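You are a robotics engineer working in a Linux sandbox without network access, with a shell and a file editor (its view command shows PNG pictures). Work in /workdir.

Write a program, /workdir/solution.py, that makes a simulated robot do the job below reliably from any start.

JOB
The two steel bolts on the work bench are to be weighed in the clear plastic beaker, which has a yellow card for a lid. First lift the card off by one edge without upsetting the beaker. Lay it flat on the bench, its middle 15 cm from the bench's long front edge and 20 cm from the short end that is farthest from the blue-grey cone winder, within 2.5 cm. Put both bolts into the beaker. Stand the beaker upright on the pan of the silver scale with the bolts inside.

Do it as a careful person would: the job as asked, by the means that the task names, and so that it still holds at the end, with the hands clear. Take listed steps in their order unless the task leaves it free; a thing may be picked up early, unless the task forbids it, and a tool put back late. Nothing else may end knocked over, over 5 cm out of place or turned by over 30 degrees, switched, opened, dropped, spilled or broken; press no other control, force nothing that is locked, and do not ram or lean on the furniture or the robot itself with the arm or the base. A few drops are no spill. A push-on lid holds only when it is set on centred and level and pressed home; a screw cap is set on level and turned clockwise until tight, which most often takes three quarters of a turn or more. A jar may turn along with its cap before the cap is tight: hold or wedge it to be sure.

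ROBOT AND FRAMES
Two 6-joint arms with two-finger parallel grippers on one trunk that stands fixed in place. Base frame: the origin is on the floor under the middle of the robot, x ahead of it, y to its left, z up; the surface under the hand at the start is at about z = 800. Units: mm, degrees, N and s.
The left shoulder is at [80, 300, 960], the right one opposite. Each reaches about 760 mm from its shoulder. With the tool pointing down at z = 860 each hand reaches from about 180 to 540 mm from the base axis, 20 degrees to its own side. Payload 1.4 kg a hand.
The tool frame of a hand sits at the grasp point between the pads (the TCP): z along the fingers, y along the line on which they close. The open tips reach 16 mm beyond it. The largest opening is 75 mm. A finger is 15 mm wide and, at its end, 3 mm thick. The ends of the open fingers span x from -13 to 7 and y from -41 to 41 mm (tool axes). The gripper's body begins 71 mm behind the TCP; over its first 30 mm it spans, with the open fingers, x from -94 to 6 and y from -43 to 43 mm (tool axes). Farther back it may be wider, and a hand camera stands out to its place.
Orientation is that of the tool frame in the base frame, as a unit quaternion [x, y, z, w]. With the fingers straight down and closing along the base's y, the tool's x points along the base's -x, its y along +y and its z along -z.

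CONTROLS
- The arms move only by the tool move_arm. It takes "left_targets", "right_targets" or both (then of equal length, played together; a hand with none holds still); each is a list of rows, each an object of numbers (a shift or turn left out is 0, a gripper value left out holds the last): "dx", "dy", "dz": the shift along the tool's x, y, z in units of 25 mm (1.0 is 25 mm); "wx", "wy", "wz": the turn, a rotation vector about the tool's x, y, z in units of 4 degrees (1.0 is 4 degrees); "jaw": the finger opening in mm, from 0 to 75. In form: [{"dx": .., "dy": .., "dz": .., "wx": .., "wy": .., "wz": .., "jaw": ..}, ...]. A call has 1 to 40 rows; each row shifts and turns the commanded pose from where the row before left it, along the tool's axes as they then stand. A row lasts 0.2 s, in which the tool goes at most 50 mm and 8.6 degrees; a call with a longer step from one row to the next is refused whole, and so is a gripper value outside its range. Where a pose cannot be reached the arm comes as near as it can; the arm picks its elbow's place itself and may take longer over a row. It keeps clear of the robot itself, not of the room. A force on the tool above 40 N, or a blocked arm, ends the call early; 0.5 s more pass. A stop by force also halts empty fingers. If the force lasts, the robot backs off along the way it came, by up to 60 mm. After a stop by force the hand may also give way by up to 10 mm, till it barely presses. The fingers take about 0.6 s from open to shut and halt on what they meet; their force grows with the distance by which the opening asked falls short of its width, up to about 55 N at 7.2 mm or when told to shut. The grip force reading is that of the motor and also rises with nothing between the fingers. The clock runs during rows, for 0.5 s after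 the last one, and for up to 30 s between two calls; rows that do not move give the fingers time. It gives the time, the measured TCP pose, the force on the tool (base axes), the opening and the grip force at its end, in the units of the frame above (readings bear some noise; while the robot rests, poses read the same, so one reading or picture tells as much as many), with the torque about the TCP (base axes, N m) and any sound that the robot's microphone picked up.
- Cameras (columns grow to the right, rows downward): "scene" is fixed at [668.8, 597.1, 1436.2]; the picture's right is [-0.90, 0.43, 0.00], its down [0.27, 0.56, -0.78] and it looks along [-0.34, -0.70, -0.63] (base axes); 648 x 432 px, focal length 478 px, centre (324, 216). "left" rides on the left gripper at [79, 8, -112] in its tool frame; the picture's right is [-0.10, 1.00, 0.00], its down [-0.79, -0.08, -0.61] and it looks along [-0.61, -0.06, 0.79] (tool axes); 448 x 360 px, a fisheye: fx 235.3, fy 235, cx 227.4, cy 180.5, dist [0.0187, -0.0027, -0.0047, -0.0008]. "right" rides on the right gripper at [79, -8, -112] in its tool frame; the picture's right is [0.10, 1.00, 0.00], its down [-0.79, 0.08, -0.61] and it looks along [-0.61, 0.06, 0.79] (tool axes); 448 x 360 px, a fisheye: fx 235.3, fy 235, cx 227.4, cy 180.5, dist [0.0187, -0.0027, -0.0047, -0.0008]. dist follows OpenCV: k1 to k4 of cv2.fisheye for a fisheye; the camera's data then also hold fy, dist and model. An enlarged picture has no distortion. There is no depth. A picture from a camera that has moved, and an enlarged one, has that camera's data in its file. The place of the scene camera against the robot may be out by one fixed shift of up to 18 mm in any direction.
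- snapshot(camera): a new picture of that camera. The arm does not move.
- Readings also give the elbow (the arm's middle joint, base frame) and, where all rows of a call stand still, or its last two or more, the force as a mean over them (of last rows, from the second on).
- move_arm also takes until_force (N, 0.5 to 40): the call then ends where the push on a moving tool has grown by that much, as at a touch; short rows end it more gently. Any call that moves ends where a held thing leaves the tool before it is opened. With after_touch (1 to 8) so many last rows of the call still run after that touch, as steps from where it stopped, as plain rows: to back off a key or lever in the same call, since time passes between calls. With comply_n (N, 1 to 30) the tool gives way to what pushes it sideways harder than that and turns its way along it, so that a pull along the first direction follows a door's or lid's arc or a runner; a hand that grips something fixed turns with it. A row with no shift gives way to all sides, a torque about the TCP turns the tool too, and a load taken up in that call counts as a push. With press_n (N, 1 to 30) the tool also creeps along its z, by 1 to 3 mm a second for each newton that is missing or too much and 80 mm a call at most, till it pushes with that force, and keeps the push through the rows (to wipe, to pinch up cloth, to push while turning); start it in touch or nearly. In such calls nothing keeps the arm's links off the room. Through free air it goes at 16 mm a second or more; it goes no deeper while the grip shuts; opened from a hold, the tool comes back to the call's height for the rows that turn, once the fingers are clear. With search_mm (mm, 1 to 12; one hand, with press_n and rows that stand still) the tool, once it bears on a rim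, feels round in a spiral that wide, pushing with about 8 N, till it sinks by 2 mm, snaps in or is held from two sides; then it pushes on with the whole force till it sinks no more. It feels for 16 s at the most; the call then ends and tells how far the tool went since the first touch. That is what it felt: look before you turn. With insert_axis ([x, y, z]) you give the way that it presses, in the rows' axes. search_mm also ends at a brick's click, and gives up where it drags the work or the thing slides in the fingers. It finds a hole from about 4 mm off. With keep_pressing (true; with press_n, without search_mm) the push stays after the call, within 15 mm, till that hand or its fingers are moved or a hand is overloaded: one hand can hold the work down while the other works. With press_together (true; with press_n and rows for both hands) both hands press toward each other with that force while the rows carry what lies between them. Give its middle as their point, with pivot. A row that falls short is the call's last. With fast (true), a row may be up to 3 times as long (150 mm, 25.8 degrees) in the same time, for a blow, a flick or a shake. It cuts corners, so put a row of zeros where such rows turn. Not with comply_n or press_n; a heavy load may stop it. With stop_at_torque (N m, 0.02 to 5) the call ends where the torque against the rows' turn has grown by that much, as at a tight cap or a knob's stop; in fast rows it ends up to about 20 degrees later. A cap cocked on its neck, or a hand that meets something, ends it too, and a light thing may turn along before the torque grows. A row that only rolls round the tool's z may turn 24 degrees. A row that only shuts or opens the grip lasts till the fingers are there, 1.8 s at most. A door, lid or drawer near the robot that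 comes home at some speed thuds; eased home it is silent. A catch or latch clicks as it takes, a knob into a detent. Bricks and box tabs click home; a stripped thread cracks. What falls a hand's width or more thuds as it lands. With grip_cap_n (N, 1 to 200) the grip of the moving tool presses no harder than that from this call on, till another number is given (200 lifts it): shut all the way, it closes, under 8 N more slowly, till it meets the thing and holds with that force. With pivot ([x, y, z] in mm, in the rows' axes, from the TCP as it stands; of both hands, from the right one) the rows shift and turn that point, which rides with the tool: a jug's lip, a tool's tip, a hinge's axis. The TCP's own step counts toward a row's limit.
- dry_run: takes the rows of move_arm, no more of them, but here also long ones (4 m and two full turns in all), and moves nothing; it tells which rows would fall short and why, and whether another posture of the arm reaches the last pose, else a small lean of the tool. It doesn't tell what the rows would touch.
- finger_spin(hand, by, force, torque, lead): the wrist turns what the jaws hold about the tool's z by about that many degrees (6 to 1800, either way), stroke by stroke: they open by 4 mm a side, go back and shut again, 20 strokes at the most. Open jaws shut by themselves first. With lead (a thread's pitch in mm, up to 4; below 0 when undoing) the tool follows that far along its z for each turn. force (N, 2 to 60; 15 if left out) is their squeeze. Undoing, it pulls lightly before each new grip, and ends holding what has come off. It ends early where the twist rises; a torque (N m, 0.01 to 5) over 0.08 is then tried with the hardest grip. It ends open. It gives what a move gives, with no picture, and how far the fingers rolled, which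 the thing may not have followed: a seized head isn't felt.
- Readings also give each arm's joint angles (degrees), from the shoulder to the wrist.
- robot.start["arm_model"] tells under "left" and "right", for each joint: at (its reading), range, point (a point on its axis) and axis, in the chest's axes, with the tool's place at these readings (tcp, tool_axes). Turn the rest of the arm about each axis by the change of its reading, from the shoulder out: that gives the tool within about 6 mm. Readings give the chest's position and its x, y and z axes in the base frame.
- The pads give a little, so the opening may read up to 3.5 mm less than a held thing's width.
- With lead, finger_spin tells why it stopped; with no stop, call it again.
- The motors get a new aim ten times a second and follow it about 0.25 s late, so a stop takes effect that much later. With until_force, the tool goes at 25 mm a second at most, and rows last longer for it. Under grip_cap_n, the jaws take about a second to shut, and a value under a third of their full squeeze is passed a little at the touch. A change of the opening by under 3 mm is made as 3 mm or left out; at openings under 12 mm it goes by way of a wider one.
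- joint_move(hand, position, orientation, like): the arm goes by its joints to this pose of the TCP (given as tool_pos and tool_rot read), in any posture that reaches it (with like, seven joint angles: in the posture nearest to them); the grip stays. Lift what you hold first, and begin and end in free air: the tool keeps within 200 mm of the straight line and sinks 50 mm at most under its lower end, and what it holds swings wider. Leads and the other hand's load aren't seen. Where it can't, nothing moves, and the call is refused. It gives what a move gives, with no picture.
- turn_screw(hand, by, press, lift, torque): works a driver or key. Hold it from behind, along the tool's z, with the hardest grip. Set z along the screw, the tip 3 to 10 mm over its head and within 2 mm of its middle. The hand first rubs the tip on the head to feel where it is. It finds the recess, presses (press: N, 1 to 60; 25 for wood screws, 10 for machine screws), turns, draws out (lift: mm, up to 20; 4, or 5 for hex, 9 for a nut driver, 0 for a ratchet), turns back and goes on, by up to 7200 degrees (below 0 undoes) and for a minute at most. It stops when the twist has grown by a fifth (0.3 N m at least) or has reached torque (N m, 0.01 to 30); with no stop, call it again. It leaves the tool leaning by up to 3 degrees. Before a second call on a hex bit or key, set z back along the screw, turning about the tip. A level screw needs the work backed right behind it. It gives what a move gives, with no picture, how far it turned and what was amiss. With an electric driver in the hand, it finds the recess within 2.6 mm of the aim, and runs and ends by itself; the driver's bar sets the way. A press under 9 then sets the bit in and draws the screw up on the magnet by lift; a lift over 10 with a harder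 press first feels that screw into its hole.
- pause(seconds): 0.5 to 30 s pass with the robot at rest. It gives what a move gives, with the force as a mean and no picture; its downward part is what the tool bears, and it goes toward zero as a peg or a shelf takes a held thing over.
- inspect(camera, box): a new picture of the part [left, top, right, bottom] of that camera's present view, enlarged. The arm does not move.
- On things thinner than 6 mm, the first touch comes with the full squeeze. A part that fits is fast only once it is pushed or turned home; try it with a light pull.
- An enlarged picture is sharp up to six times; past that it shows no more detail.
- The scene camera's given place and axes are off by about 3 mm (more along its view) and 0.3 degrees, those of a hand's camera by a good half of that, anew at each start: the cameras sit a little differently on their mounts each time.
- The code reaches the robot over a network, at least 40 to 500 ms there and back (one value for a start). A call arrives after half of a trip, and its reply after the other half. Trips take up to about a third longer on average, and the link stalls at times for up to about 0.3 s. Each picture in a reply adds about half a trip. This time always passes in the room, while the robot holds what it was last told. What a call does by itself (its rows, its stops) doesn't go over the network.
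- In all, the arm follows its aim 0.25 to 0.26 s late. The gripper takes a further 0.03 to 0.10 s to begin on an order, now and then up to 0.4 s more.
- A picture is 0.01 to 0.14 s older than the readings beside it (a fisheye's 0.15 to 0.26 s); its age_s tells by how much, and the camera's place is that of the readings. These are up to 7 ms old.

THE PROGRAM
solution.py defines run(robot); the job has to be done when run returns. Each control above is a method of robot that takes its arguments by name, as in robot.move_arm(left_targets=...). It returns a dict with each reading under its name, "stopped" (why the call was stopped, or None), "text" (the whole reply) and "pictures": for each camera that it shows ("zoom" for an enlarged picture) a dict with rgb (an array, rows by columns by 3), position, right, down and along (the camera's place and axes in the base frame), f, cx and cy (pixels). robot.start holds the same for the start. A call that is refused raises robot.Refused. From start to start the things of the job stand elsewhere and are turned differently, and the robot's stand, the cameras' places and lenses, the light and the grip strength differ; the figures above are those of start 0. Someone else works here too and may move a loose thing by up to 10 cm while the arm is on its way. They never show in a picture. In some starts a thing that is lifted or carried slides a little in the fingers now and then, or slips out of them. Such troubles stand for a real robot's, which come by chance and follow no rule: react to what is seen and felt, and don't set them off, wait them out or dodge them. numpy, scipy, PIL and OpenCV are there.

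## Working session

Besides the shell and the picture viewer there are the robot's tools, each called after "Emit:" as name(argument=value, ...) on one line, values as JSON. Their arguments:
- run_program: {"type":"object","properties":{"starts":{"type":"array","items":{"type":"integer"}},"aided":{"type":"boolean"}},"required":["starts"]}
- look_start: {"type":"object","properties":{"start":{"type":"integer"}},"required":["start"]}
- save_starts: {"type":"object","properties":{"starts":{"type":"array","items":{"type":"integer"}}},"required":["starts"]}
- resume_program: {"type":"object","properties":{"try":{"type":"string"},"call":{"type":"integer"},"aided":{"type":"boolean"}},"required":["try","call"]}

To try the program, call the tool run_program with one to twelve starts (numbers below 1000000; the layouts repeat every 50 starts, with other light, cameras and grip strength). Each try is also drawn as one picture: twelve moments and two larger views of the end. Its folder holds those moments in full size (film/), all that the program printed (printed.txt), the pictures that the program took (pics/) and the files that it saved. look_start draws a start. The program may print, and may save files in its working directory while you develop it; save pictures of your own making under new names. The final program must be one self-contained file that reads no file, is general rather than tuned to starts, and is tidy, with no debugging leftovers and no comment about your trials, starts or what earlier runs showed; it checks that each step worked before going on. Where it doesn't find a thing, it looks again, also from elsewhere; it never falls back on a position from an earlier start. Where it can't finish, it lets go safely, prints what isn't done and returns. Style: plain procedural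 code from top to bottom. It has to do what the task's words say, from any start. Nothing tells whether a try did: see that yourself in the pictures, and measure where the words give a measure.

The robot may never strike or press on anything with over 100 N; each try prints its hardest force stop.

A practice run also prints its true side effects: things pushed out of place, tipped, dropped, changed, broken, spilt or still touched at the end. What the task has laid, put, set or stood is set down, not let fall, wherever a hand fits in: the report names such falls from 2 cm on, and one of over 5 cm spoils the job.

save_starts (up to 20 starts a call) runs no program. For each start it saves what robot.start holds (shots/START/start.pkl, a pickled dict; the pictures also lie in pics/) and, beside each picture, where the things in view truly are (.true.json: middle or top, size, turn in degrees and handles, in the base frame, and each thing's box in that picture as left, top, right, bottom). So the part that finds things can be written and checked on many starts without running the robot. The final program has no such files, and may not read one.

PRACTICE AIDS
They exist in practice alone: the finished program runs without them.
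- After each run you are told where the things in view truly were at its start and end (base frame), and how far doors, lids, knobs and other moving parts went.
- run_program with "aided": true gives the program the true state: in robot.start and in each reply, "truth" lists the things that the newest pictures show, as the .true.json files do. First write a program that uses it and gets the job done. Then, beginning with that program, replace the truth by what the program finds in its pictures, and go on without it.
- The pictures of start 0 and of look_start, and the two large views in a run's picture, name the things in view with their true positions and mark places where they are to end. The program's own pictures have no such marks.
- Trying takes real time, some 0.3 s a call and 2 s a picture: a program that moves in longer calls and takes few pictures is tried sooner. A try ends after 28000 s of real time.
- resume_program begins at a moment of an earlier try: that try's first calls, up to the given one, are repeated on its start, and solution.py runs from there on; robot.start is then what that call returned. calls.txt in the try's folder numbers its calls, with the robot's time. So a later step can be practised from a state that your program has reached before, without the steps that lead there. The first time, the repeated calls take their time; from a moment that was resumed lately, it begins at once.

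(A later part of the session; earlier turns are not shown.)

```bash
cd /workdir && sed -n 420,800p solution.py
```

```text
    middle = project(lens, point, pose)
    if not in_picture(lens, middle, 4):
        return None
    size = np.array(lens["rgb"].shape[1::-1], float)
    half = lens["f"] * radius / np.linalg.norm(point - pose[0]) * np.ones(2)
    half = np.minimum(half * (size / size[1] if camera == "scene" else 1), size / 2 - 1)
    middle = np.clip(middle, half, size - half - 1)
    box = [int(round(v)) for v in np.r_[middle - half, middle + half]]
    return make_view(st, camera, st["robot"].inspect(camera=camera, box=box)["pictures"]["zoom"])


def lens_stretch(view, angle):
    return 1 + sum(k * angle ** (2 * n + 2) for n, k in enumerate(view["dist"]))


def project(view, points, pose=None):
    """The pixels at which points show."""
    place, axes = pose or view["pose"]
    local = (np.asarray(points, float) - place) @ axes
    if view.get("model") == "fisheye":
        off_axis = np.hypot(local[..., 0], local[..., 1]) + 1e-9
        angle = np.minimum(np.arctan2(off_axis, local[..., 2]), 1.5)
        scale = angle * lens_stretch(view, angle) / off_axis
    else:
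        scale = 1 / np.maximum(local[..., 2], 1e-3)
    focal = [view["f"], view.get("fy", view["f"])]
    return local[..., :2] * scale[..., None] * focal + [view["cx"] - 0.5, view["cy"] - 0.5]


def pixel_rays(view, pixels):
    """Unit rays through pixels, in the camera's axes."""
    focal = [view["f"], view.get("fy", view["f"])]
    flat = (np.asarray(pixels, float) - [view["cx"] - 0.5, view["cy"] - 0.5]) / focal
    radius = np.linalg.norm(flat, axis=-1, keepdims=True) + 1e-9
    angle = np.arctan(radius)
    if view.get("model") == "fisheye":
        for _ in range(6):
            angle = radius / lens_stretch(view, angle)
    return np.concatenate([flat / radius * np.sin(angle), np.cos(angle)], -1)


def on_plane(pose, rays, z):
    """Where a camera's rays meet the level plane at height z."""
    rays = rays @ pose[1].T
    return pose[0] + rays * ((z - pose[0][2]) / np.minimum(rays[..., 2:], -1e-3))


def in_picture(view, pixels, border):
    height, width = view["rgb"].shape[:2]
    inside = ((pixels >= border) & (pixels <= [width - 1 - border, height - 1 - border])).all(-1)
    if view.get("model") == "fisheye":
        inside &= flat_distance(pixels, (view["cx"], view["cy"])) < view["f"]
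    return inside


def sample(image, pixels):
    return ndimage.map_coordinates(image, [pixels[..., 1], pixels[..., 0]], order=1, mode="nearest")


def own_hand_mask(view, margin=4):
    """The pixels of a hand's picture that its own gripper covers."""
    mask = np.zeros(view["grey"].shape, np.uint8)
    if view["camera"] != "scene":
        place, axes = view["tool"]
        for side in (-1, 1):
            for pair in zip(FINGER, FINGER[1:]):
                corners = [[x, side * (view["jaw"] / 2 + y), z] for z, edge, thick in pair
                           for x in (edge, FINGER_STRAIGHT_X) for y in (0, thick)]
                pixels = np.clip(project(view, place + np.array(corners) @ axes.T), -5000, 5000)
                cv2.fillConvexPoly(mask, cv2.convexHull(pixels.round().astype(np.int32)), 1)
        body = np.array(list(itertools.product((-94, 7), (-47, 0, 47), (-62, -112))), float)
        pixels = np.clip(project(view, place + body @ axes.T), -5000, 5000)
        cv2.fillConvexPoly(mask, cv2.convexHull(pixels.round().astype(np.int32)), 1)
    return cv2.dilate(mask, np.ones((2 * margin + 1,) * 2, np.uint8)) > 0


def viewing_pose(st, hand, target, radius, roll, floor=RIM_Z + 35, distance=190.0):
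    """A tool pose from which the hand's camera looks down on a place, clear of its fingers."""
    mount_place, mount = st["lenses"][hand]["mount"]
    best = (np.inf, None)
    for tilt, swing, away, aside in itertools.product(
            (10, 25, 40, 55), (-25, 0, 25), distance * np.array([1, 1.2, 1.45, 1.8]), (-0.4, 0, 0.4)):
        axes = tool_axes(heading_to(hand, target) + swing, tilt, roll)
        sight = axes @ mount @ [aside, -0.12 - radius / away, 1.0]
        sight /= np.linalg.norm(sight)
        place = target - sight * away - axes @ mount_place
        cost = away / -min(sight[2], -0.01) + 40 * abs(aside) + abs(swing)
        if (cost < best[0] and hand_cloud(place, axes, FULL_JAW)[:, 2].min() > floor
                and reach_room(st, hand, [(place, axes)]) > 6):
            best = (cost, (place, axes))
    return best[1]


def vantage_points(st, last_seen=None):
    """Yields the scene camera, then the hands' cameras, each once it has gone to look somewhere.

    The hands look at where the thing was last seen, then along the bench before the robot.
    """
    park(st)
    yield "scene"
    looks = [] if last_seen is None else [(last_seen[:3], hand) for hand in nearest_hands(last_seen)]
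    for y, x in itertools.product((-70, -230, 70, 230), (360, 520)):
        looks.append((np.array([x, y, BENCH_Z]), nearest_hands((x, y))[0]))
    for target, hand in looks:
        pose = viewing_pose(st, hand, target, 70.0, 0, distance=210.0)
        if pose is not None:
            park(st, but=hand)
            travel(st, hand, pose, RIM_Z + 35, step=45.0)
            yield hand


def in_work_area(places):
    return (places[..., 0] > 180) & (np.minimum(*(flat_distance(places, shoulder(hand)) for hand in SIDE)) < 760)


# ---------------------------------------------------------------- matching outlines to pictures

def edge_field(view, spread):
    """The edges' directions as doubled angles, spread over some pixels; faint edges count less."""
    if view.get("edges") is None:
        shade = cv2.GaussianBlur(np.log(view["grey"] + 30), (0, 0), 1.1 if view["zoomed"] else 0.6)
        dx, dy = cv2.Sobel(shade, -1, 1, 0), cv2.Sobel(shade, -1, 0, 1)
        power = dx * dx + dy * dy
        power += 5 * np.median(power[view["grey"] >= np.median(view["grey"])]) + 1e-4
        view["edges"] = np.dstack([dy * dy - dx * dx, -2 * dx * dy]) / power[..., None]
        view["edges"][own_hand_mask(view)] = 0
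    return cv2.GaussianBlur(view["edges"], (0, 0), max(spread, 0.3))


def match(view, field, strokes, places):
    """How well (0 to 1) an outline, given as short strokes, lies on edges at each of the places."""
    scores = []
    for part in np.array_split(places, len(places) // 2000 + 1):
        ends = project(view, part[:, None, None] + strokes).astype(np.float32)
        dx, dy = np.moveaxis(ends[:, :, 1] - ends[:, :, 0], -1, 0)
        length = np.hypot(dx, dy) + 1e-6
        found = cv2.remap(field, ends.mean(2), None, cv2.INTER_LINEAR)
        along = (found[..., 0] * (dx * dx - dy * dy) + found[..., 1] * 2 * dx * dy) / length
        scores.append(along.sum(1) / length.sum(1))
    return np.concatenate(scores)


def grid_round(middle, reach, step, rise=0.0):
    line = np.arange(-np.ceil(reach / step), np.ceil(reach / step) + 1) * step
    shifts = np.stack(np.meshgrid(line, line, line[np.abs(line) <= rise]), -1).reshape(-1, 3)
    return middle + shifts[np.linalg.norm(shifts, axis=1) < reach + step]


def fit_outline(views, outline, places, step, turns=(0.0,)):
    """(score, place, turn) at which outline(eye, turn) fits the views best, coarse to fine.

    It starts from a grid of places with this step; the height is free if theirs differ.
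    """
    place, turn_step, rise = places.mean(0), np.ptp(turns[:2]), np.ptp(places[:, 2])
    while True:
        scores = np.zeros((len(turns), len(places)))
        for view in views:
            eye = view["pose"][0] - place
            field = edge_field(view, 0.5 * step * view["f"] / np.linalg.norm(eye))
            scores += [match(view, field, outline(eye, turn), places) for turn in turns]
        row, column = np.unravel_index(scores.argmax(), scores.shape)
        place, turn = places[column], turns[row]
        if step < 0.3:
            return scores.max() / len(views), place, turn
        places, step, turn_step = grid_round(place, 2 * step, step / 2, rise), step / 2, turn_step / 2
        turns = turn + turn_step * np.array([-1, 0, 1] if turn_step else [0])


def chain(corners, length):
    """Strokes of about this length from corner to corner."""
    strokes = []
    for a, b in zip(corners, corners[1:]):
        points = np.linspace(a, b, int(np.linalg.norm(b - a) / length) + 2)
        strokes += zip(points, points[1:])
    return np.array(strokes)


def ring_corners(radius, z, sides):
    angles = np.linspace(0, 2 * np.pi, sides + 1)
    return np.stack([radius * np.cos(angles), radius * np.sin(angles), np.full(sides + 1, z)], -1)


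def flank_strokes(eye, low, high, length):
    """The two flanks of a round body between two rings (radius, z), as seen from the eye."""
    radius = low[0] + (high[0] - low[0]) * (eye[2] - low[1]) / (high[1] - low[1])
    if np.hypot(*eye[:2]) <= radius:
        return np.zeros((0, 2, 3))
    toward, half = np.arctan2(eye[1], eye[0]), np.arccos(radius / np.hypot(*eye[:2]))
    return np.vstack([chain(np.array([[r * np.cos(a), r * np.sin(a), z] for r, z in (low, high)]), length)
                      for a in (toward - half, toward + half)])


def bolt_strokes(eye):
    """The edges of a bolt that stands on its head which can be seen from the eye."""
    under, over = (ring_corners(HEAD_CORNER, z, 6) for z in (0.0, HEAD_HEIGHT))
    strokes = np.vstack([chain(under, 3), chain(over, 3), chain(ring_corners(4.6, BOLT_LENGTH, 12), 3),
                         flank_strokes(eye, (SHANK_RADIUS, HEAD_HEIGHT), (SHANK_RADIUS, BOLT_LENGTH), 2)]
                        + [chain(np.array(pair), 4) for pair in zip(under[1:], over[1:])])
    sight = strokes.mean(1)[:, None] + np.arange(1, 30)[:, None] * eye / np.linalg.norm(eye)
    radius, z = np.hypot(sight[..., 0], sight[..., 1]), sight[..., 2]
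    solid = np.where(z < HEAD_HEIGHT - 0.1, 8.3, SHANK_RADIUS - 0.5)
    return strokes[~((radius < solid) & (z > 0.1) & (z < BOLT_LENGTH - 0.1)).any(1)]


def standing_bolt(eye, turn):
    return bolt_strokes(eye @ rot_z(turn)) @ rot_z(turn).T


def lying_bolt(roll, eye, turn):
    """A bolt on its side, its shank toward the turn; its place is on the bench under its middle."""
    axes = rot_z(turn) @ rot_y(102) @ rot_z(roll)
    head = np.array([0, 0, 7.0]) - axes[:, 2] * BOLT_LENGTH / 2
    return head + bolt_strokes((eye - head) @ axes) @ axes.T


def card_outline(_, turn):
    corners = np.array([[1, 1], [-1, 1], [-1, -1], [1, -1], [1, 1]]) * CARD_HALF
    return chain(np.c_[corners, np.full(5, CARD_THICK / 2)], 6) @ rot_z(turn).T


def beaker_outline(eye, _):
    rim, floor = ring_corners(RIM_RADIUS, BEAKER_HEIGHT, 60), ring_corners(FOOT_RADIUS, 2.0, 30)
    return np.vstack([chain(rim, 9), chain(floor, 9),
                      flank_strokes(eye, (FOOT_RADIUS + 0.7, 4.0), (RIM_RADIUS + 0.3, BEAKER_HEIGHT), 4)])


def scale_outline(_, turn):
    """The scale's top with its display and its button; the pan lies toward the turn."""
    corner = ring_corners(20.0, 0.0, 12)[:4] + np.r_[SCALE_HALF - 20, 0]
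    half = np.vstack([corner, corner[::-1] * [-1, 1, 1]])
    edge = np.vstack([half, half * [-1, -1, 1], half[:1]])
    display = np.array([[-99, -30, 0], [-75, -30, 0], [-75, 30, 0], [-99, 30, 0], [-99, -30, 0]], float)
    button = chain(ring_corners(9.5, 1.5, 8) + [-86, -55, 0], 20)
    return np.vstack([chain(edge, 20), chain(display, 20), button, button]) @ rot_z(turn).T


# ---------------------------------------------------------------- seeing the card and the bench

def balanced_colours(view):
    """Red, green and blue, scaled so that the bright part of the picture is a light grey."""
    rgb = view["rgb"].astype(np.float32)
    white = rgb[rgb[..., 2] >= np.percentile(rgb[..., 2], 85)].mean(0)
    return np.moveaxis(rgb * 220 / (white + 1), -1, 0)


def yellowness(view):
    red, green, blue = balanced_colours(view)
    return np.minimum(red, green) - blue


def yellow_patches(view):
    """The yellow patches of a picture, largest first."""
    red, green, _ = balanced_colours(view)
    mask = (yellowness(view) > np.maximum(50, 0.27 * green)) & (green > 0.76 * red)
    mask = cv2.morphologyEx(mask.astype(np.uint8), cv2.MORPH_CLOSE, np.ones((3, 3), np.uint8))
    count, labels, stats, _ = cv2.connectedComponentsWithStats(mask)
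    order = sorted(range(1, count), key=lambda k: -stats[k, cv2.CC_STAT_AREA])
    return [labels == k for k in order[:4] if stats[k, cv2.CC_STAT_AREA] > 150]


def search_card(view, middles, reach):
    """(score, card) for the level card (x, y, z of its foot, yaw) near one of these middles."""
    yellow = dict(view, grey=230 - np.clip(yellowness(view), 0, 200), edges=None)
    score, place, yaw = max((fit_outline([yellow], card_outline, grid_round(middle, reach, 4.0), 4.0,
                                         np.arange(0.0, 180.0, 6.0)) for middle in middles),
                            key=lambda fit: fit[0])
    return score, np.r_[place, yaw]


def find_card(st):
    """Notes where the card lies, on the beaker, the bench or the scale; returns a close picture."""
    for camera in vantage_points(st, st["card"]):
        whole = look(st, camera)
        for patch in yellow_patches(whole):
            ray = pixel_rays(whole, np.argwhere(patch).mean(0)[::-1])
            middles = [on_plane(whole["pose"], ray, z) for z in (RIM_Z, BENCH_Z, SCALE_Z)]
            middles = middles[:1] if st["bench"] is None else middles[:2 + over_scale(st, middles[2])]
            view = look_closely(st, camera, middles[0], 100.0) if in_work_area(middles[0]) else None
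            score, card = search_card(view, middles, 45.0) if view else (0.0, None)
            if score > 0.55:
                st["card"] = card
                return view
    raise DeadEnd("the card was not found")


def card_edge_pixels(view, card):
    """Pixels on the card's own edges: not where the picture ends or the robot hides it."""
    patches = [patch for patch in yellow_patches(view) if flat_distance(card, on_plane(
        view["pose"], pixel_rays(view, np.argwhere(patch)[::7, ::-1]), card[2])).min() < 110]
    if not patches:
        return np.zeros((0, 2))
    patch, yellow = ndimage.binary_fill_holes(patches[0]), yellowness(view)
    ring = ndimage.binary_dilation(patch, iterations=6) & ~ndimage.binary_dilation(patch, iterations=4)
    full, empty = np.median(yellow[patch]), np.median(yellow[ring])
    image = np.where(ndimage.binary_erosion(patch, iterations=2), full, yellow)
    image = (image * ndimage.binary_dilation(patch, iterations=3)).astype(np.float32)
    fine = cv2.resize(image, None, fx=4, fy=4, interpolation=cv2.INTER_LINEAR) > (full + empty) / 2
    contour = max(cv2.findContours(fine.astype(np.uint8), cv2.RETR_EXTERNAL,
                                   cv2.CHAIN_APPROX_NONE)[0], key=len)[:, 0]
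    pixels = (contour[::len(contour) // 160 + 1] + 0.5) / 4 - 0.5
    darkest = cv2.erode(view["rgb"].max(-1), np.ones((9, 9), np.uint8))
    contrast = cv2.morphologyEx(yellow, cv2.MORPH_GRADIENT, np.ones((7, 7), np.uint8))
    return pixels[in_picture(view, pixels, 4) & (sample(darkest, pixels) > 75)
                  & (sample(contrast, pixels) > 0.4 * (full - empty))]


def card_misfit(pose, rays, card):
    """How far, in mm, rays pass outside the outline of the card."""
    return np.minimum(*(outside_rectangle(on_plane(pose, rays, card[2] + rise), card, card[3], CARD_HALF)
                        for rise in (0.0, CARD_THICK)))


def bench_edge_line(bench, edge, along, inward=0.0):
    """Points along the front edge (0) or the right end (1); bench is its corner's x, y and yaw."""
    along, inward = np.broadcast_arrays(along, inward)
    local = np.stack([inward, along] if edge == 0 else [along, inward], -1)
    flat = bench[:2] + local @ rot_z(bench[2])[:2, :2].T
    return np.concatenate([flat, np.full(flat.shape[:-1] + (1,), BENCH_Z)], -1)


def guess_bench(views):
    """The bench's near right corner, from where bright top meets dark floor along a long line."""
    def best_line(bench, edge, along, offsets):
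        scores = np.zeros(len(offsets))
        for view in views:
            inner, outer = (project(view, bench_edge_line(bench, edge, along, offsets[:, None] + d))
                            for d in (6, -6))
            seen = in_picture(view, inner, 2) & in_picture(view, outer, 2)
            step = sample(view["grey"], inner) - sample(view["grey"], outer)
            scores += (np.clip(step, -60, 60) * seen).sum(1)
        scores = ndimage.uniform_filter1d(scores, 5)
        return scores.max(), offsets[scores.argmax()]

    _, front, yaw = max(best_line(np.array([0, 0, yaw]), 0, np.arange(-300, 300, 10.0),
                                  np.arange(150, 500, 2.0)) + (yaw,) for yaw in range(-10, 11, 2))
    bench = np.r_[rot_z(yaw)[:2, 0] * front, yaw]
    _, end = best_line(bench, 1, np.arange(10, 400, 10.0), np.arange(-650, -220, 2.0))
    return np.r_[bench_edge_line(bench, 0, end)[:2], yaw]


def bench_edge_pixels(view, bench, edge, reach):
    """Pixels on one edge of the bench, sought this many pixels to each side of where it should be."""
    along = np.arange(15.0, 900.0 if edge == 0 else 450.0, 12.0)
    middle, ahead, inner = (project(view, bench_edge_line(bench, edge, along + a, b))
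                            for a, b in ((0, 0), (1, 0), (0, 2)))
    normal = (ahead - middle)[:, ::-1] * [-1, 1]
    normal *= np.sign(((inner - middle) * normal).sum(1, keepdims=True))
    normal /= np.linalg.norm(normal, axis=1, keepdims=True) + 1e-9
    steps = np.arange(-reach - 4, reach + 4.1, 0.5)
    pixels = middle[:, None] + steps[:, None] * normal[:, None]
    profiles = sample(cv2.GaussianBlur(view["grey"], (0, 0), 0.6), pixels)
    top = np.percentile(view["grey"], 85)
    found = []
    for k in np.flatnonzero(in_picture(view, pixels, 2).all(1)):
        slope = np.gradient(profiles[k]).clip(0)
        j = 8 + slope[8:-8].argmax()
        dark, bright = profiles[k, j - 7], profiles[k, j + 7]
        if bright > 0.72 * top and 0.24 * top < dark < bright - 0.2 * top:
            window = slice(j - 5, j + 6)
            found.append(middle[k] + normal[k] * np.average(steps[window], weights=slope[window]))
    return np.array(found).reshape(-1, 2)


def fingertip_pixels(view):
    """(side, pixel) for each open fingertip that stands out against something bright."""
    place, axes = view["tool"]
    found = []
    for side in (-1, 1):
        tip = (FINGERTIP + [0, view["jaw"] / 2, 0]) * [1, side, 1]
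        left, top = project(view, place + axes @ tip).astype(int) - [12, 12]
        window = cv2.resize(view["grey"][top:top + 32, left:left + 24], None, fx=6, fy=6,
                            interpolation=cv2.INTER_CUBIC)
        finger, behind = np.percentile(window, 3), np.median(window[:30])
        labels, _ = ndimage.label(window < (finger + behind) / 2)
        if behind - finger > 90 and labels[-1].any():
            rows, columns = np.nonzero(labels == np.bincount(labels[-1][labels[-1] > 0]).argmax())
            end = columns[rows < rows.min() + 12]
            if 12 < rows.min() < 140 and np.ptp(end) < 48:
                found.append((side, np.array([end.mean() + 0.5, rows.min()]) / 6 - 0.5 + [left, top]))
    return found
```

```bash
cd /workdir && sed -n 800,1240p solution.py
```

```text
# ---------------------------------------------------------------- calibration

def adjust(st, views, card, bench):
    """Fits the arms' and cameras' errors, the card and the bench to the marks seen in the views."""
    arm_spread = np.r_[[0.25] * 3, [3.0] * 3, [1.0] * 3, [2.5] * 3, [0.2] * 3]
    spread = np.r_[arm_spread, arm_spread, [12.0] * 3, [0.3] * 3, 50, 50, 0.5, 20, 50, 50, 5]
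    usual = np.r_[np.zeros(36), card[:2], RIM_Z, card[3], bench]
    parts = {"left": slice(0, 15), "right": slice(15, 30), "scene": slice(30, 36)}

    def misfit(values):
        card, bench = values[36:40], values[40:]
        out = [(values - usual) / spread]
        for view in views:
            errors = values[parts[view["camera"]]]
            pose = camera_pose(st, view, errors)
            sharpness = min(view["f"], 900.0) / np.linalg.norm(card[:3] - pose[0])
            out.append(0.4 * sharpness * card_misfit(pose, view["card_rays"], card))
            for edge, rays in enumerate(view["edge_rays"]):
                normal = np.cross(*(bench_edge_line(bench, edge, np.array([0.0, 500.0])) - pose[0]))
                out.append(0.6 * view["f"] * rays @ pose[1].T @ normal / np.linalg.norm(normal))
            for side, pixel in view["tips"]:
                place, axes = true_pose(view["camera"], view["joints"], errors, view["lag"])
                tip = (FINGERTIP + [0, view["jaw"] / 2, 0]) * [1, side, 1]
                out.append(project(view, place + axes @ tip, pose) - pixel)
        return np.concatenate(out)

    start = np.r_[st["errors"]["left"], st["errors"]["right"], st["errors"]["scene"], usual[36:]]
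    fit = least_squares(misfit, start, x_scale=spread, loss="soft_l1", max_nfev=25)
    st["errors"] = {camera: fit.x[part] for camera, part in parts.items()}
    for view in views:
        view["pose"] = camera_pose(st, view)
    return fit.x[36:40], fit.x[40:], float(np.median(np.abs(fit.fun[len(start):])))


def fit_calibration(st, views, card):
    """Finds the marks in the pictures, of which the first is a close one, and fits all to them."""
    for view in views:
        view["card_rays"], view["edge_rays"] = pixel_rays(view, card_edge_pixels(view, card)), []
        view["tips"] = fingertip_pixels(view) if view.get("model") == "fisheye" else []
    card, _, _ = adjust(st, views, card, np.zeros(3))
    bench = guess_bench(views[1:])
    for reach in (8, 3):
        for view in views[1:]:
            view["edge_rays"] = [pixel_rays(view, bench_edge_pixels(view, bench, edge, reach))
                                 for edge in (0, 1)]
        card, bench, misfit = adjust(st, views, card, bench)
    seen = min(sum(len(view["edge_rays"][edge]) for view in views[1:]) for edge in (0, 1))
    worst = max(np.abs(st["errors"][hand]).max() for hand in SIDE)
    if misfit > 0.5 or seen < 8 or worst > 12:
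        st["errors"] = {camera: 0 * errors for camera, errors in st["errors"].items()}
        raise Interrupted("the pictures of the card and the bench's edges do not agree")
    st["card"], st["bench"], st["beaker"] = card, bench, at_height(card, BENCH_Z)


def calibrate(st):
    """Both hands look at the card and the bench's edges, to learn where they truly are."""
    views, card = [find_card(st)], st["card"]
    park(st)
    views.append(look(st, "scene"))
    for hand, roll in itertools.product(SIDE, next(st["rolls"])):
        pose = viewing_pose(st, hand, card[:3], 55.0, roll)
        if pose is not None:
            park(st, but=hand)
            travel(st, hand, pose, RIM_Z + 35, jaw=FULL_JAW, step=45.0)
            views.append(look(st, hand))
    find_card(st)
    if flat_distance(st["card"], card) > 3.0:
        raise Interrupted("the card was moved")
    fit_calibration(st, views, card)


# ---------------------------------------------------------------- finding the things

def bench_places(st, step, z=BENCH_Z):
    """A grid over the part of the bench that the hands can reach."""
    along, inward = np.meshgrid(np.arange(0.0, 1200.0, step), np.arange(0.0, 450.0, step))
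    places = bench_edge_line(st["bench"], 0, along, inward).reshape(-1, 3) + UP * (z - BENCH_Z)
    return places[np.minimum(*(flat_distance(places, shoulder(hand)) for hand in SIDE)) < 680]


def over_scale(st, place):
    return st["scale"] is not None and outside_rectangle(place, st["scale"], st["scale"][2], SCALE_HALF) < 0


def behind_things(st, view, places):
    """Which of these places show on or just beside the card, the beaker or the scale."""
    def at_level(z):
        return places + (view["pose"][0] - places) * (z - places[:, 2:]) / (view["pose"][0][2] - places[:, 2:])

    card, beaker, scale = st["card"], st["beaker"], st["scale"]
    behind = outside_rectangle(at_level(card[2]), card, card[3], CARD_HALF) < 12
    behind |= outside_rectangle(at_level(SCALE_Z), scale, scale[2], SCALE_HALF, 20.0) < 14
    for rise in np.linspace(0, BEAKER_HEIGHT, 5):
        behind |= flat_distance(at_level(beaker[2] + rise), beaker) < RIM_RADIUS + 8
    return behind


def bolt_candidates(st, view, count):
    """The places on the bench that look most like a small thing with edges all round."""
    places = bench_places(st, 3.0, BENCH_Z + 10)
    if view["camera"] != "scene":
        places = places[np.linalg.norm(places - view["pose"][0], axis=1) < 380]
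    pixels = project(view, places)
    shade = cv2.GaussianBlur(np.log(view["grey"] + 60), (0, 0), 0.6)
    dx, dy = cv2.Sobel(shade, -1, 1, 0), cv2.Sobel(shade, -1, 0, 1)
    power = dx * dx + dy * dy + 0.06
    spread = 2.5 if view["camera"] == "scene" else 5.0
    xx, xy, yy = (sample(cv2.GaussianBlur(product / power, (0, 0), spread), pixels)
                  for product in (dx * dx, dx * dy, dy * dy))
    scores = xx + yy - np.hypot(xx - yy, 2 * xy)
    bright = sample(cv2.blur(view["grey"], (15, 15)), pixels) / np.percentile(view["grey"], 90)
    scores *= np.where(behind_things(st, view, places) | (bright < 0.55), 0.2, 1.0)
    scores *= in_picture(view, pixels, 8) & (sample(own_hand_mask(view, 14).astype(np.uint8), pixels) == 0)
    found = []
    while len(found) < count and scores.any():
        found.append(at_height(places[scores.argmax()], BENCH_Z))
        scores[flat_distance(places, found[-1]) < 24] = 0
    return found


def find_scale(st):
    """Notes the scale's middle and yaw."""
    for camera in vantage_points(st):
        view = look(st, camera)
        places = bench_places(st, 9.0, SCALE_Z)
        searches = [(places, np.arange(0.0, 360.0, 10.0))]
        if st["scale"] is not None:
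            searches.insert(0, (places[flat_distance(places, st["scale"]) < 130],
                                st["scale"][2] + np.arange(-30.0, 31.0, 10.0)))
        for places, turns in searches:
            score, place, yaw = fit_outline([view], scale_outline, places, 9.0, turns)
            if score > 0.45:
                st["scale"] = np.r_[place[:2], yaw]
                return
    raise DeadEnd("the scale was not found")


def search_beaker(st, view, middle, reach):
    """(score, place) of the beaker upright near the middle, on the bench or on the scale."""
    fits = [(0.0, None)]
    for z in (BENCH_Z, SCALE_Z):
        places = grid_round(at_height(middle, z), reach, 3.0)
        beside_scale = outside_rectangle(places, st["scale"], st["scale"][2], SCALE_HALF)
        places = places[beside_scale > 15 if z == BENCH_Z else beside_scale < 0]
        if len(places):
            fits.append(fit_outline([view], beaker_outline, places, 3.0)[:2])
    return max(fits, key=lambda fit: fit[0])


def find_beaker(st):
    """Notes where the beaker stands, upright."""
    for camera in vantage_points(st, st["beaker"] + UP * 40):
        view = look_closely(st, camera, st["beaker"] + UP * 40, 80.0)
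        score, place = search_beaker(st, view, st["beaker"], 20.0) if view else (0.0, None)
        if score < 0.45:
            _, place = search_beaker(st, look(st, camera), st["beaker"], 330.0 if camera == "scene" else 150.0)
            view = look_closely(st, camera, place + UP * 40, 80.0)
            score, place = search_beaker(st, view, place, 20.0) if view else (0.0, None)
        if score > 0.45:
            st["beaker"] = place
            return
    raise DeadEnd("the beaker was not found upright")


def identify_bolt(st, camera, place):
    """What looks most like a loose bolt in a close picture of the place, or None.

    A bolt has a place, an axis if it lies, the fit of its outline, and a score, which is that
    fit less the unevenness of the ground round it.
    """
    view = look_closely(st, camera, at_height(place, BENCH_Z + 12), 36.0)
    if view is None:
        return None
    fits = [fit_outline([view], standing_bolt, grid_round(place, 18.0, 1.5), 1.5, np.arange(0.0, 60.0, 15.0))]
    for roll in range(0, 60, 10) if fits[0][0] < 0.6 else []:
        fits.append(fit_outline([view], functools.partial(lying_bolt, roll), grid_round(place, 22.0, 2.0), 2.0,
                                np.arange(0.0, 360.0, 15.0)))
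    fit, place, turn = best = max(fits, key=lambda result: result[0])
    ground = sample(view["grey"], project(view, place + np.vstack([ring_corners(r, 0.0, 24) for r in (22, 28)])))
    unevenness = np.median(np.abs(ground / np.median(ground) - 1))
    if fit < 0.42 or over_scale(st, place) or flat_distance(place, st["beaker"]) < FOOT_RADIUS + 4:
        return None
    axis = None if best is fits[0] else turn
    return {"place": place, "axis": axis, "score": fit - unevenness, "view": view}


def doubted(st, bolt):
    """Whether a hand has gone for a bolt at this place before and seen none."""
    return any(flat_distance(place, bolt["place"]) < 5 for place in st["doubted"])


def find_bolts(st):
    """Notes the bolts that are still on the bench."""
    wanted, known, found = BOLT_COUNT - st["bolts_in"], [bolt["place"] for bolt in st["bolts"]], []
    for camera in vantage_points(st, st["beaker"]) if wanted else []:
        for place in known + bolt_candidates(st, look(st, camera), 6 if camera == "scene" else 3):
            if sum(bolt["score"] > SURE_BOLT for bolt in found) == wanted:
                break
            if all(flat_distance(place, other["place"]) > 14 for other in found):
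                bolt = identify_bolt(st, camera, place)
                if (bolt and bolt["score"] > (SURE_BOLT if doubted(st, bolt) else 0.43)
                        and all(flat_distance(bolt["place"], other["place"]) > 10 for other in found)):
                    found.append(bolt)
        if len(found) >= wanted:
            break
    st["bolts"] = sorted(found, key=lambda bolt: -bolt["score"])[:wanted]


def across_sight(view, seen, expected):
    """The level shift that brings an expected point toward the line of sight to the point as seen.

    A hand's camera tells the direction to a thing much better than its distance.
    """
    sight = (seen - view["pose"][0]) / np.linalg.norm(seen - view["pose"][0])
    return at_height((seen - expected) - sight * ((seen - expected) @ sight), 0.0)


def sight_bolt(st, hand, bolt):
    """By how much the hand's camera sees a bolt off its noted place; None if it is not there."""
    seen = identify_bolt(st, hand, bolt["place"])
    if seen and flat_distance(seen["place"], bolt["place"]) < 10:
        return across_sight(seen["view"], seen["place"] + UP * 10, bolt["place"] + UP * 10)
    if doubted(st, bolt):
        return np.zeros(3)
    st["doubted"].append(bolt["place"])
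    return None


def sight_beaker(st, hand):
    """By how much the hand's camera sees the beaker's top off its noted place, or None."""
    top = UP * (BEAKER_HEIGHT - 10)
    view = look_closely(st, hand, st["beaker"] + UP * 50, 68.0)
    if view is None:
        return None
    score, place, _ = fit_outline([view], beaker_outline, grid_round(st["beaker"], 15.0, 1.5, 15.0), 1.5)
    return across_sight(view, place + top, st["beaker"] + top) if score > 0.36 else None


def beaker_slide(st, hand, expected):
    """How far the hand's camera sees the held beaker hang below its expected place."""
    view = look_closely(st, hand, expected + UP * 35, 62.0)
    eye, slides = view["pose"][0] - expected, np.arange(-6.0, 32.0)
    field = edge_field(view, 1.2 * view["f"] / np.linalg.norm(eye))
    scores = match(view, field, beaker_outline(eye, 0.0), expected - UP * slides[:, None])
    return max(0.0, slides[scores.argmax()])


def card_in_place(st, hand):
    """Whether the scene camera, or else the hand's, sees the card at its noted place."""
    for camera, tolerance in (("scene", 4.0), (hand, 9.0)):
        view = look_closely(st, camera, st["card"][:3], 85.0)
        score, card = search_card(view, [st["card"][:3]], 16.0) if view else (0.0, None)
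        if score > 0.6:
            return flat_distance(card, st["card"]) < tolerance and abs((card[3] - st["card"][3] + 90) % 180 - 90) < 6
    return False


# ---------------------------------------------------------------- the card

def standing_things(st, beaker=True, but=None):
    """The beaker and the loose bolts as upright cylinders (x, y, radius, top)."""
    things = [(*bolt["place"][:2], 11.0 if bolt["axis"] is None else 17.0, BENCH_Z + BOLT_LENGTH)
              for bolt in st["bolts"] if bolt is not but]
    if beaker:
        things.append((*st["beaker"][:2], RIM_RADIUS + 1.5, st["beaker"][2] + BEAKER_HEIGHT))
    return things


def card_goal(st):
    return bench_edge_line(st["bench"], 0, CARD_GOAL[1], CARD_GOAL[0])


def card_grips():
    """Ways to pinch one edge of the card by its faces, best first.

    Each is given in a frame at the card's middle whose x runs from the pinched edge to the
    opposite one: (cost, that frame's turn on the card, half sizes, TCP place, tool axes).
    """
    grips = []
    for turn, skew, flip in itertools.product((0, 90, 180, 270), (0, 15, -15, 30, -30), (1, -1)):
        half = CARD_HALF if turn % 180 == 0 else CARD_HALF[::-1]
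        axes = tool_axes(skew, 90, 90 * flip)
        for aside in ((0, 16, -16) if turn % 180 == 0 else (48, -48)):
            tip = np.array([20 - half[0], aside, CARD_THICK / 2])
            cost = abs(skew) / 3 + abs(aside) / 3
            grips.append((cost, turn, half, tip - axes @ [2, 0, 16], axes))
    return sorted(grips, key=lambda grip: grip[0])


def card_pick_poses(card, grip, pitch):
    """Tool poses before the edge, on it, and lifted, and the opening to come with.

    With a pitch, the shutting fingers raise the near edge while the card rests on the far rim.
    """
    _, turn, half, place, axes = grip
    frame, far_rim = rot_z(card[3] + turn), np.array([RIM_RADIUS, 0, 0])
    ahead = frame @ axes[:, 2]
    place = card[:3] + frame @ (far_rim + rot_y(pitch) @ (place - far_rim))
    axes = frame @ rot_y(pitch) @ axes
    jaw = max(35.0, 2 * (half[0] + RIM_RADIUS) * np.sin(np.radians(pitch)) + 20)
    return [(place - ahead * 42, axes), (place, axes), (place + UP * 22, axes)], jaw


def card_lay_poses(goal, grip, heading):
    """(pose, opening) for each stage of laying the card down with its far edge toward the heading.

    The far edge is set down first; the fingers open, the lower one lets the near edge down
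    and draws out from under it.
    """
    _, _, half, place, axes = grip
    goal = goal - CARD_CREEP * rot_z(heading)[:, 0]
    frame, slope = rot_z(heading), rot_y(np.degrees(np.arcsin(39 / (2 * half[0] - 4))))
    slope = slope if half[0] > half[1] else rot_y(24)
    far_edge = np.array([half[0], 0, 0])
    touch = (goal + frame @ (far_edge + slope @ (place - far_edge)) + UP * 2, frame @ slope @ axes)
    stages = [((touch[0] + UP * 25, touch[1]), 0), (touch, 0)]
    tip = goal + frame @ (place + axes @ [2, 0, 16])
    ahead = frame @ axes[:, 2]
    lower = -np.sign(axes[2, 1])
    for pitch, jaw, rise, back in ((30, 12, 20, 0), (42, 28, 9, 3), (42, 28, 5, 5), (42, 28, 5, 38)):
        steep = rot_vector(np.cross(UP, ahead) * pitch) @ frame @ axes
        lower_tip = at_height(tip - ahead * back, BENCH_Z + rise)
        stages.append(((lower_tip - steep @ [2, lower * jaw / 2, 16], steep), jaw))
    return stages


def plan_card_lay(st, hand, grip):
    """(cost, stages) of the best way to lay the card down from this grip, or None."""
    goal, things = card_goal(st), standing_things(st)
    options = []
    for swing in range(-90, 91, 15):
        heading = heading_to(hand, goal) + swing
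        stages = card_lay_poses(goal, grip, heading)
        room = reach_room(st, hand, [pose for pose, _ in stages])
        if room < 4:
            continue
        gap = min(arm_gap(st, hand, pose, jaw, things) for pose, jaw in stages)
        spare = min(outside_rectangle(np.array(thing), goal, heading, grip[2]) - thing[2]
                    for thing in things)
        if gap > 6 and spare > 3:
            options.append((max(0, 15 - room) + max(0, 25 - gap) + max(0, 20 - spare)
                            + abs(swing) / 15, stages))
    return min(options, key=lambda option: option[0], default=None)


def plan_card(st):
    """(hand, picking poses, opening, laying stages) for the easiest way to take the card off."""
    best, lays = (np.inf, None), {}
    for pitch, (number, grip), hand in itertools.product((0, 8, 15), enumerate(card_grips()), SIDE):
        cost = grip[0] + 0.6 * pitch + (10 if hand == "left" else 0)
        cost += 20 if pitch and grip[1] % 180 else 0
        if cost >= best[0]:
            continue
        poses, jaw = card_pick_poses(st["card"], grip, pitch)
        room = reach_room(st, hand, poses + [raised(poses[0], 70)])
        cost += 2 * max(0, 9 - room)
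        if room < 3 or cost >= best[0]:
            continue
        if min(arm_gap(st, hand, pose, jaw, standing_things(st)) for pose in poses[:2]) < 5:
            continue
        if (number, hand) not in lays:
            lays[number, hand] = plan_card_lay(st, hand, grip)
        lay = lays[number, hand]
        if lay is not None and cost + lay[0] < best[0]:
            best = (cost + lay[0], (hand, poses, jaw, lay[1]))
    return best[1]


def plan_card_slide(st):
    """(hand, poses on the card) to slide it along the bench to its place, or None."""
    card, goal, things = st["card"], card_goal(st), standing_things(st)
    routes = []
    for via in grid_round(at_height((card[:3] + goal) / 2, BENCH_Z), 150.0, 30.0):
        route = np.vstack([np.linspace(card[:3], via, 7), np.linspace(via, goal, 7)[1:]])
        spare = min(outside_rectangle(route[1:], np.array(thing), card[3], CARD_HALF).min() - thing[2]
                    for thing in things)
        if (rot_z(-st["bench"][2])[:2, :2] @ (via[:2] - st["bench"][:2])).min() > 40:
            routes.append((flat_distance(card, via) + flat_distance(via, goal) + 12 * max(0, 10 - spare), route))
    for _, route in sorted(routes, key=lambda option: option[0])[:6]:
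        for hand, tilt, swing in itertools.product(nearest_hands(goal), (10, 25, 40, 52), (0, -35, 35, -70, 70)):
            heading = heading_to(hand, route[6]) + swing
            poses = [tip_pose(point + UP * CARD_THICK, heading, tilt) for point in route]
            if (reach_room(st, hand, poses[::3] + [raised(poses[0], 90)]) > 3
                    and min(arm_gap(st, hand, pose, SLIDE_JAW, things) for pose in poses) > 4):
                return hand, poses
    return None


# ---------------------------------------------------------------- planning for the bolts and the beaker

def tip_pose(point, heading, tilt):
    """The tool pose that puts the middle of the fingers' ends at a point."""
    axes = tool_axes(heading, tilt)
    return point - axes @ FINGER_END, axes


def plan_bolt_grasp(st, hand, bolt, best_tilt):
    """(cost, pose) of the best grasp on a bolt's shank, or None."""
    toward, things = heading_to(hand, bolt["place"]), standing_things(st, but=bolt)
    if bolt["axis"] is None:
        point = at_height(bolt["place"], BENCH_Z + BOLT_LENGTH - 10)
        swings = range(-105, 106, 15)
    else:
        point = at_height(bolt["place"] + 3 * rot_z(bolt["axis"])[:, 0], BENCH_Z + 3.5)
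        swings = [(bolt["axis"] + turn - toward + 180) % 360 - 180 for turn in (0, 180)]
    options = []
    for swing, tilt in itertools.product(swings, (0, 11, 22, 33, 44)):
        pose = tip_pose(point, toward + swing, tilt)
        room = reach_room(st, hand, [pose, raised(pose, RIM_Z + 40 - point[2])])
        gap = arm_gap(st, hand, pose, BOLT_JAW, things) if room > 3 else 0.0
        if gap > 4:
            options.append((max(0, 15 - room) + max(0, 22 - gap) + abs(swing) / 15 + abs(tilt - best_tilt) / 6, pose))
    return min(options, key=lambda option: option[0], default=None)


def plan_bolt_release(st, hand, beaker):
    """(tilt, pose) that has the fingers as deep in the beaker as they go freely, or None."""
    rim = beaker[2] + BEAKER_HEIGHT
    for tilt, depth, ahead in ((22, 45, 4), (28, 43, 9), (34, 38, 12)):
        heading = heading_to(hand, beaker)
        pose = tip_pose(at_height(beaker, rim - depth) + ahead * rot_z(heading)[:, 0], heading, tilt)
        room = reach_room(st, hand, [pose, raised(pose, depth + 35)])
        if room > 4:
            return tilt, pose
    return None


def beaker_pose(beaker, heading, tilt):
    """The tool pose that has the fingers round the beaker's upper part."""
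    point = beaker + UP * (BEAKER_HEIGHT - 24) + 9 * rot_z(heading)[:, 0]
    return tip_pose(point, heading, tilt)


def plan_beaker_carry(st, hand, origin, target):
    """(cost, pose at the origin, pose at the target) to carry the beaker upright, or None."""
    things = standing_things(st, beaker=False)
    options = []
    for tilt in (35, 42, 49, 56, 63):
        ends = []
```

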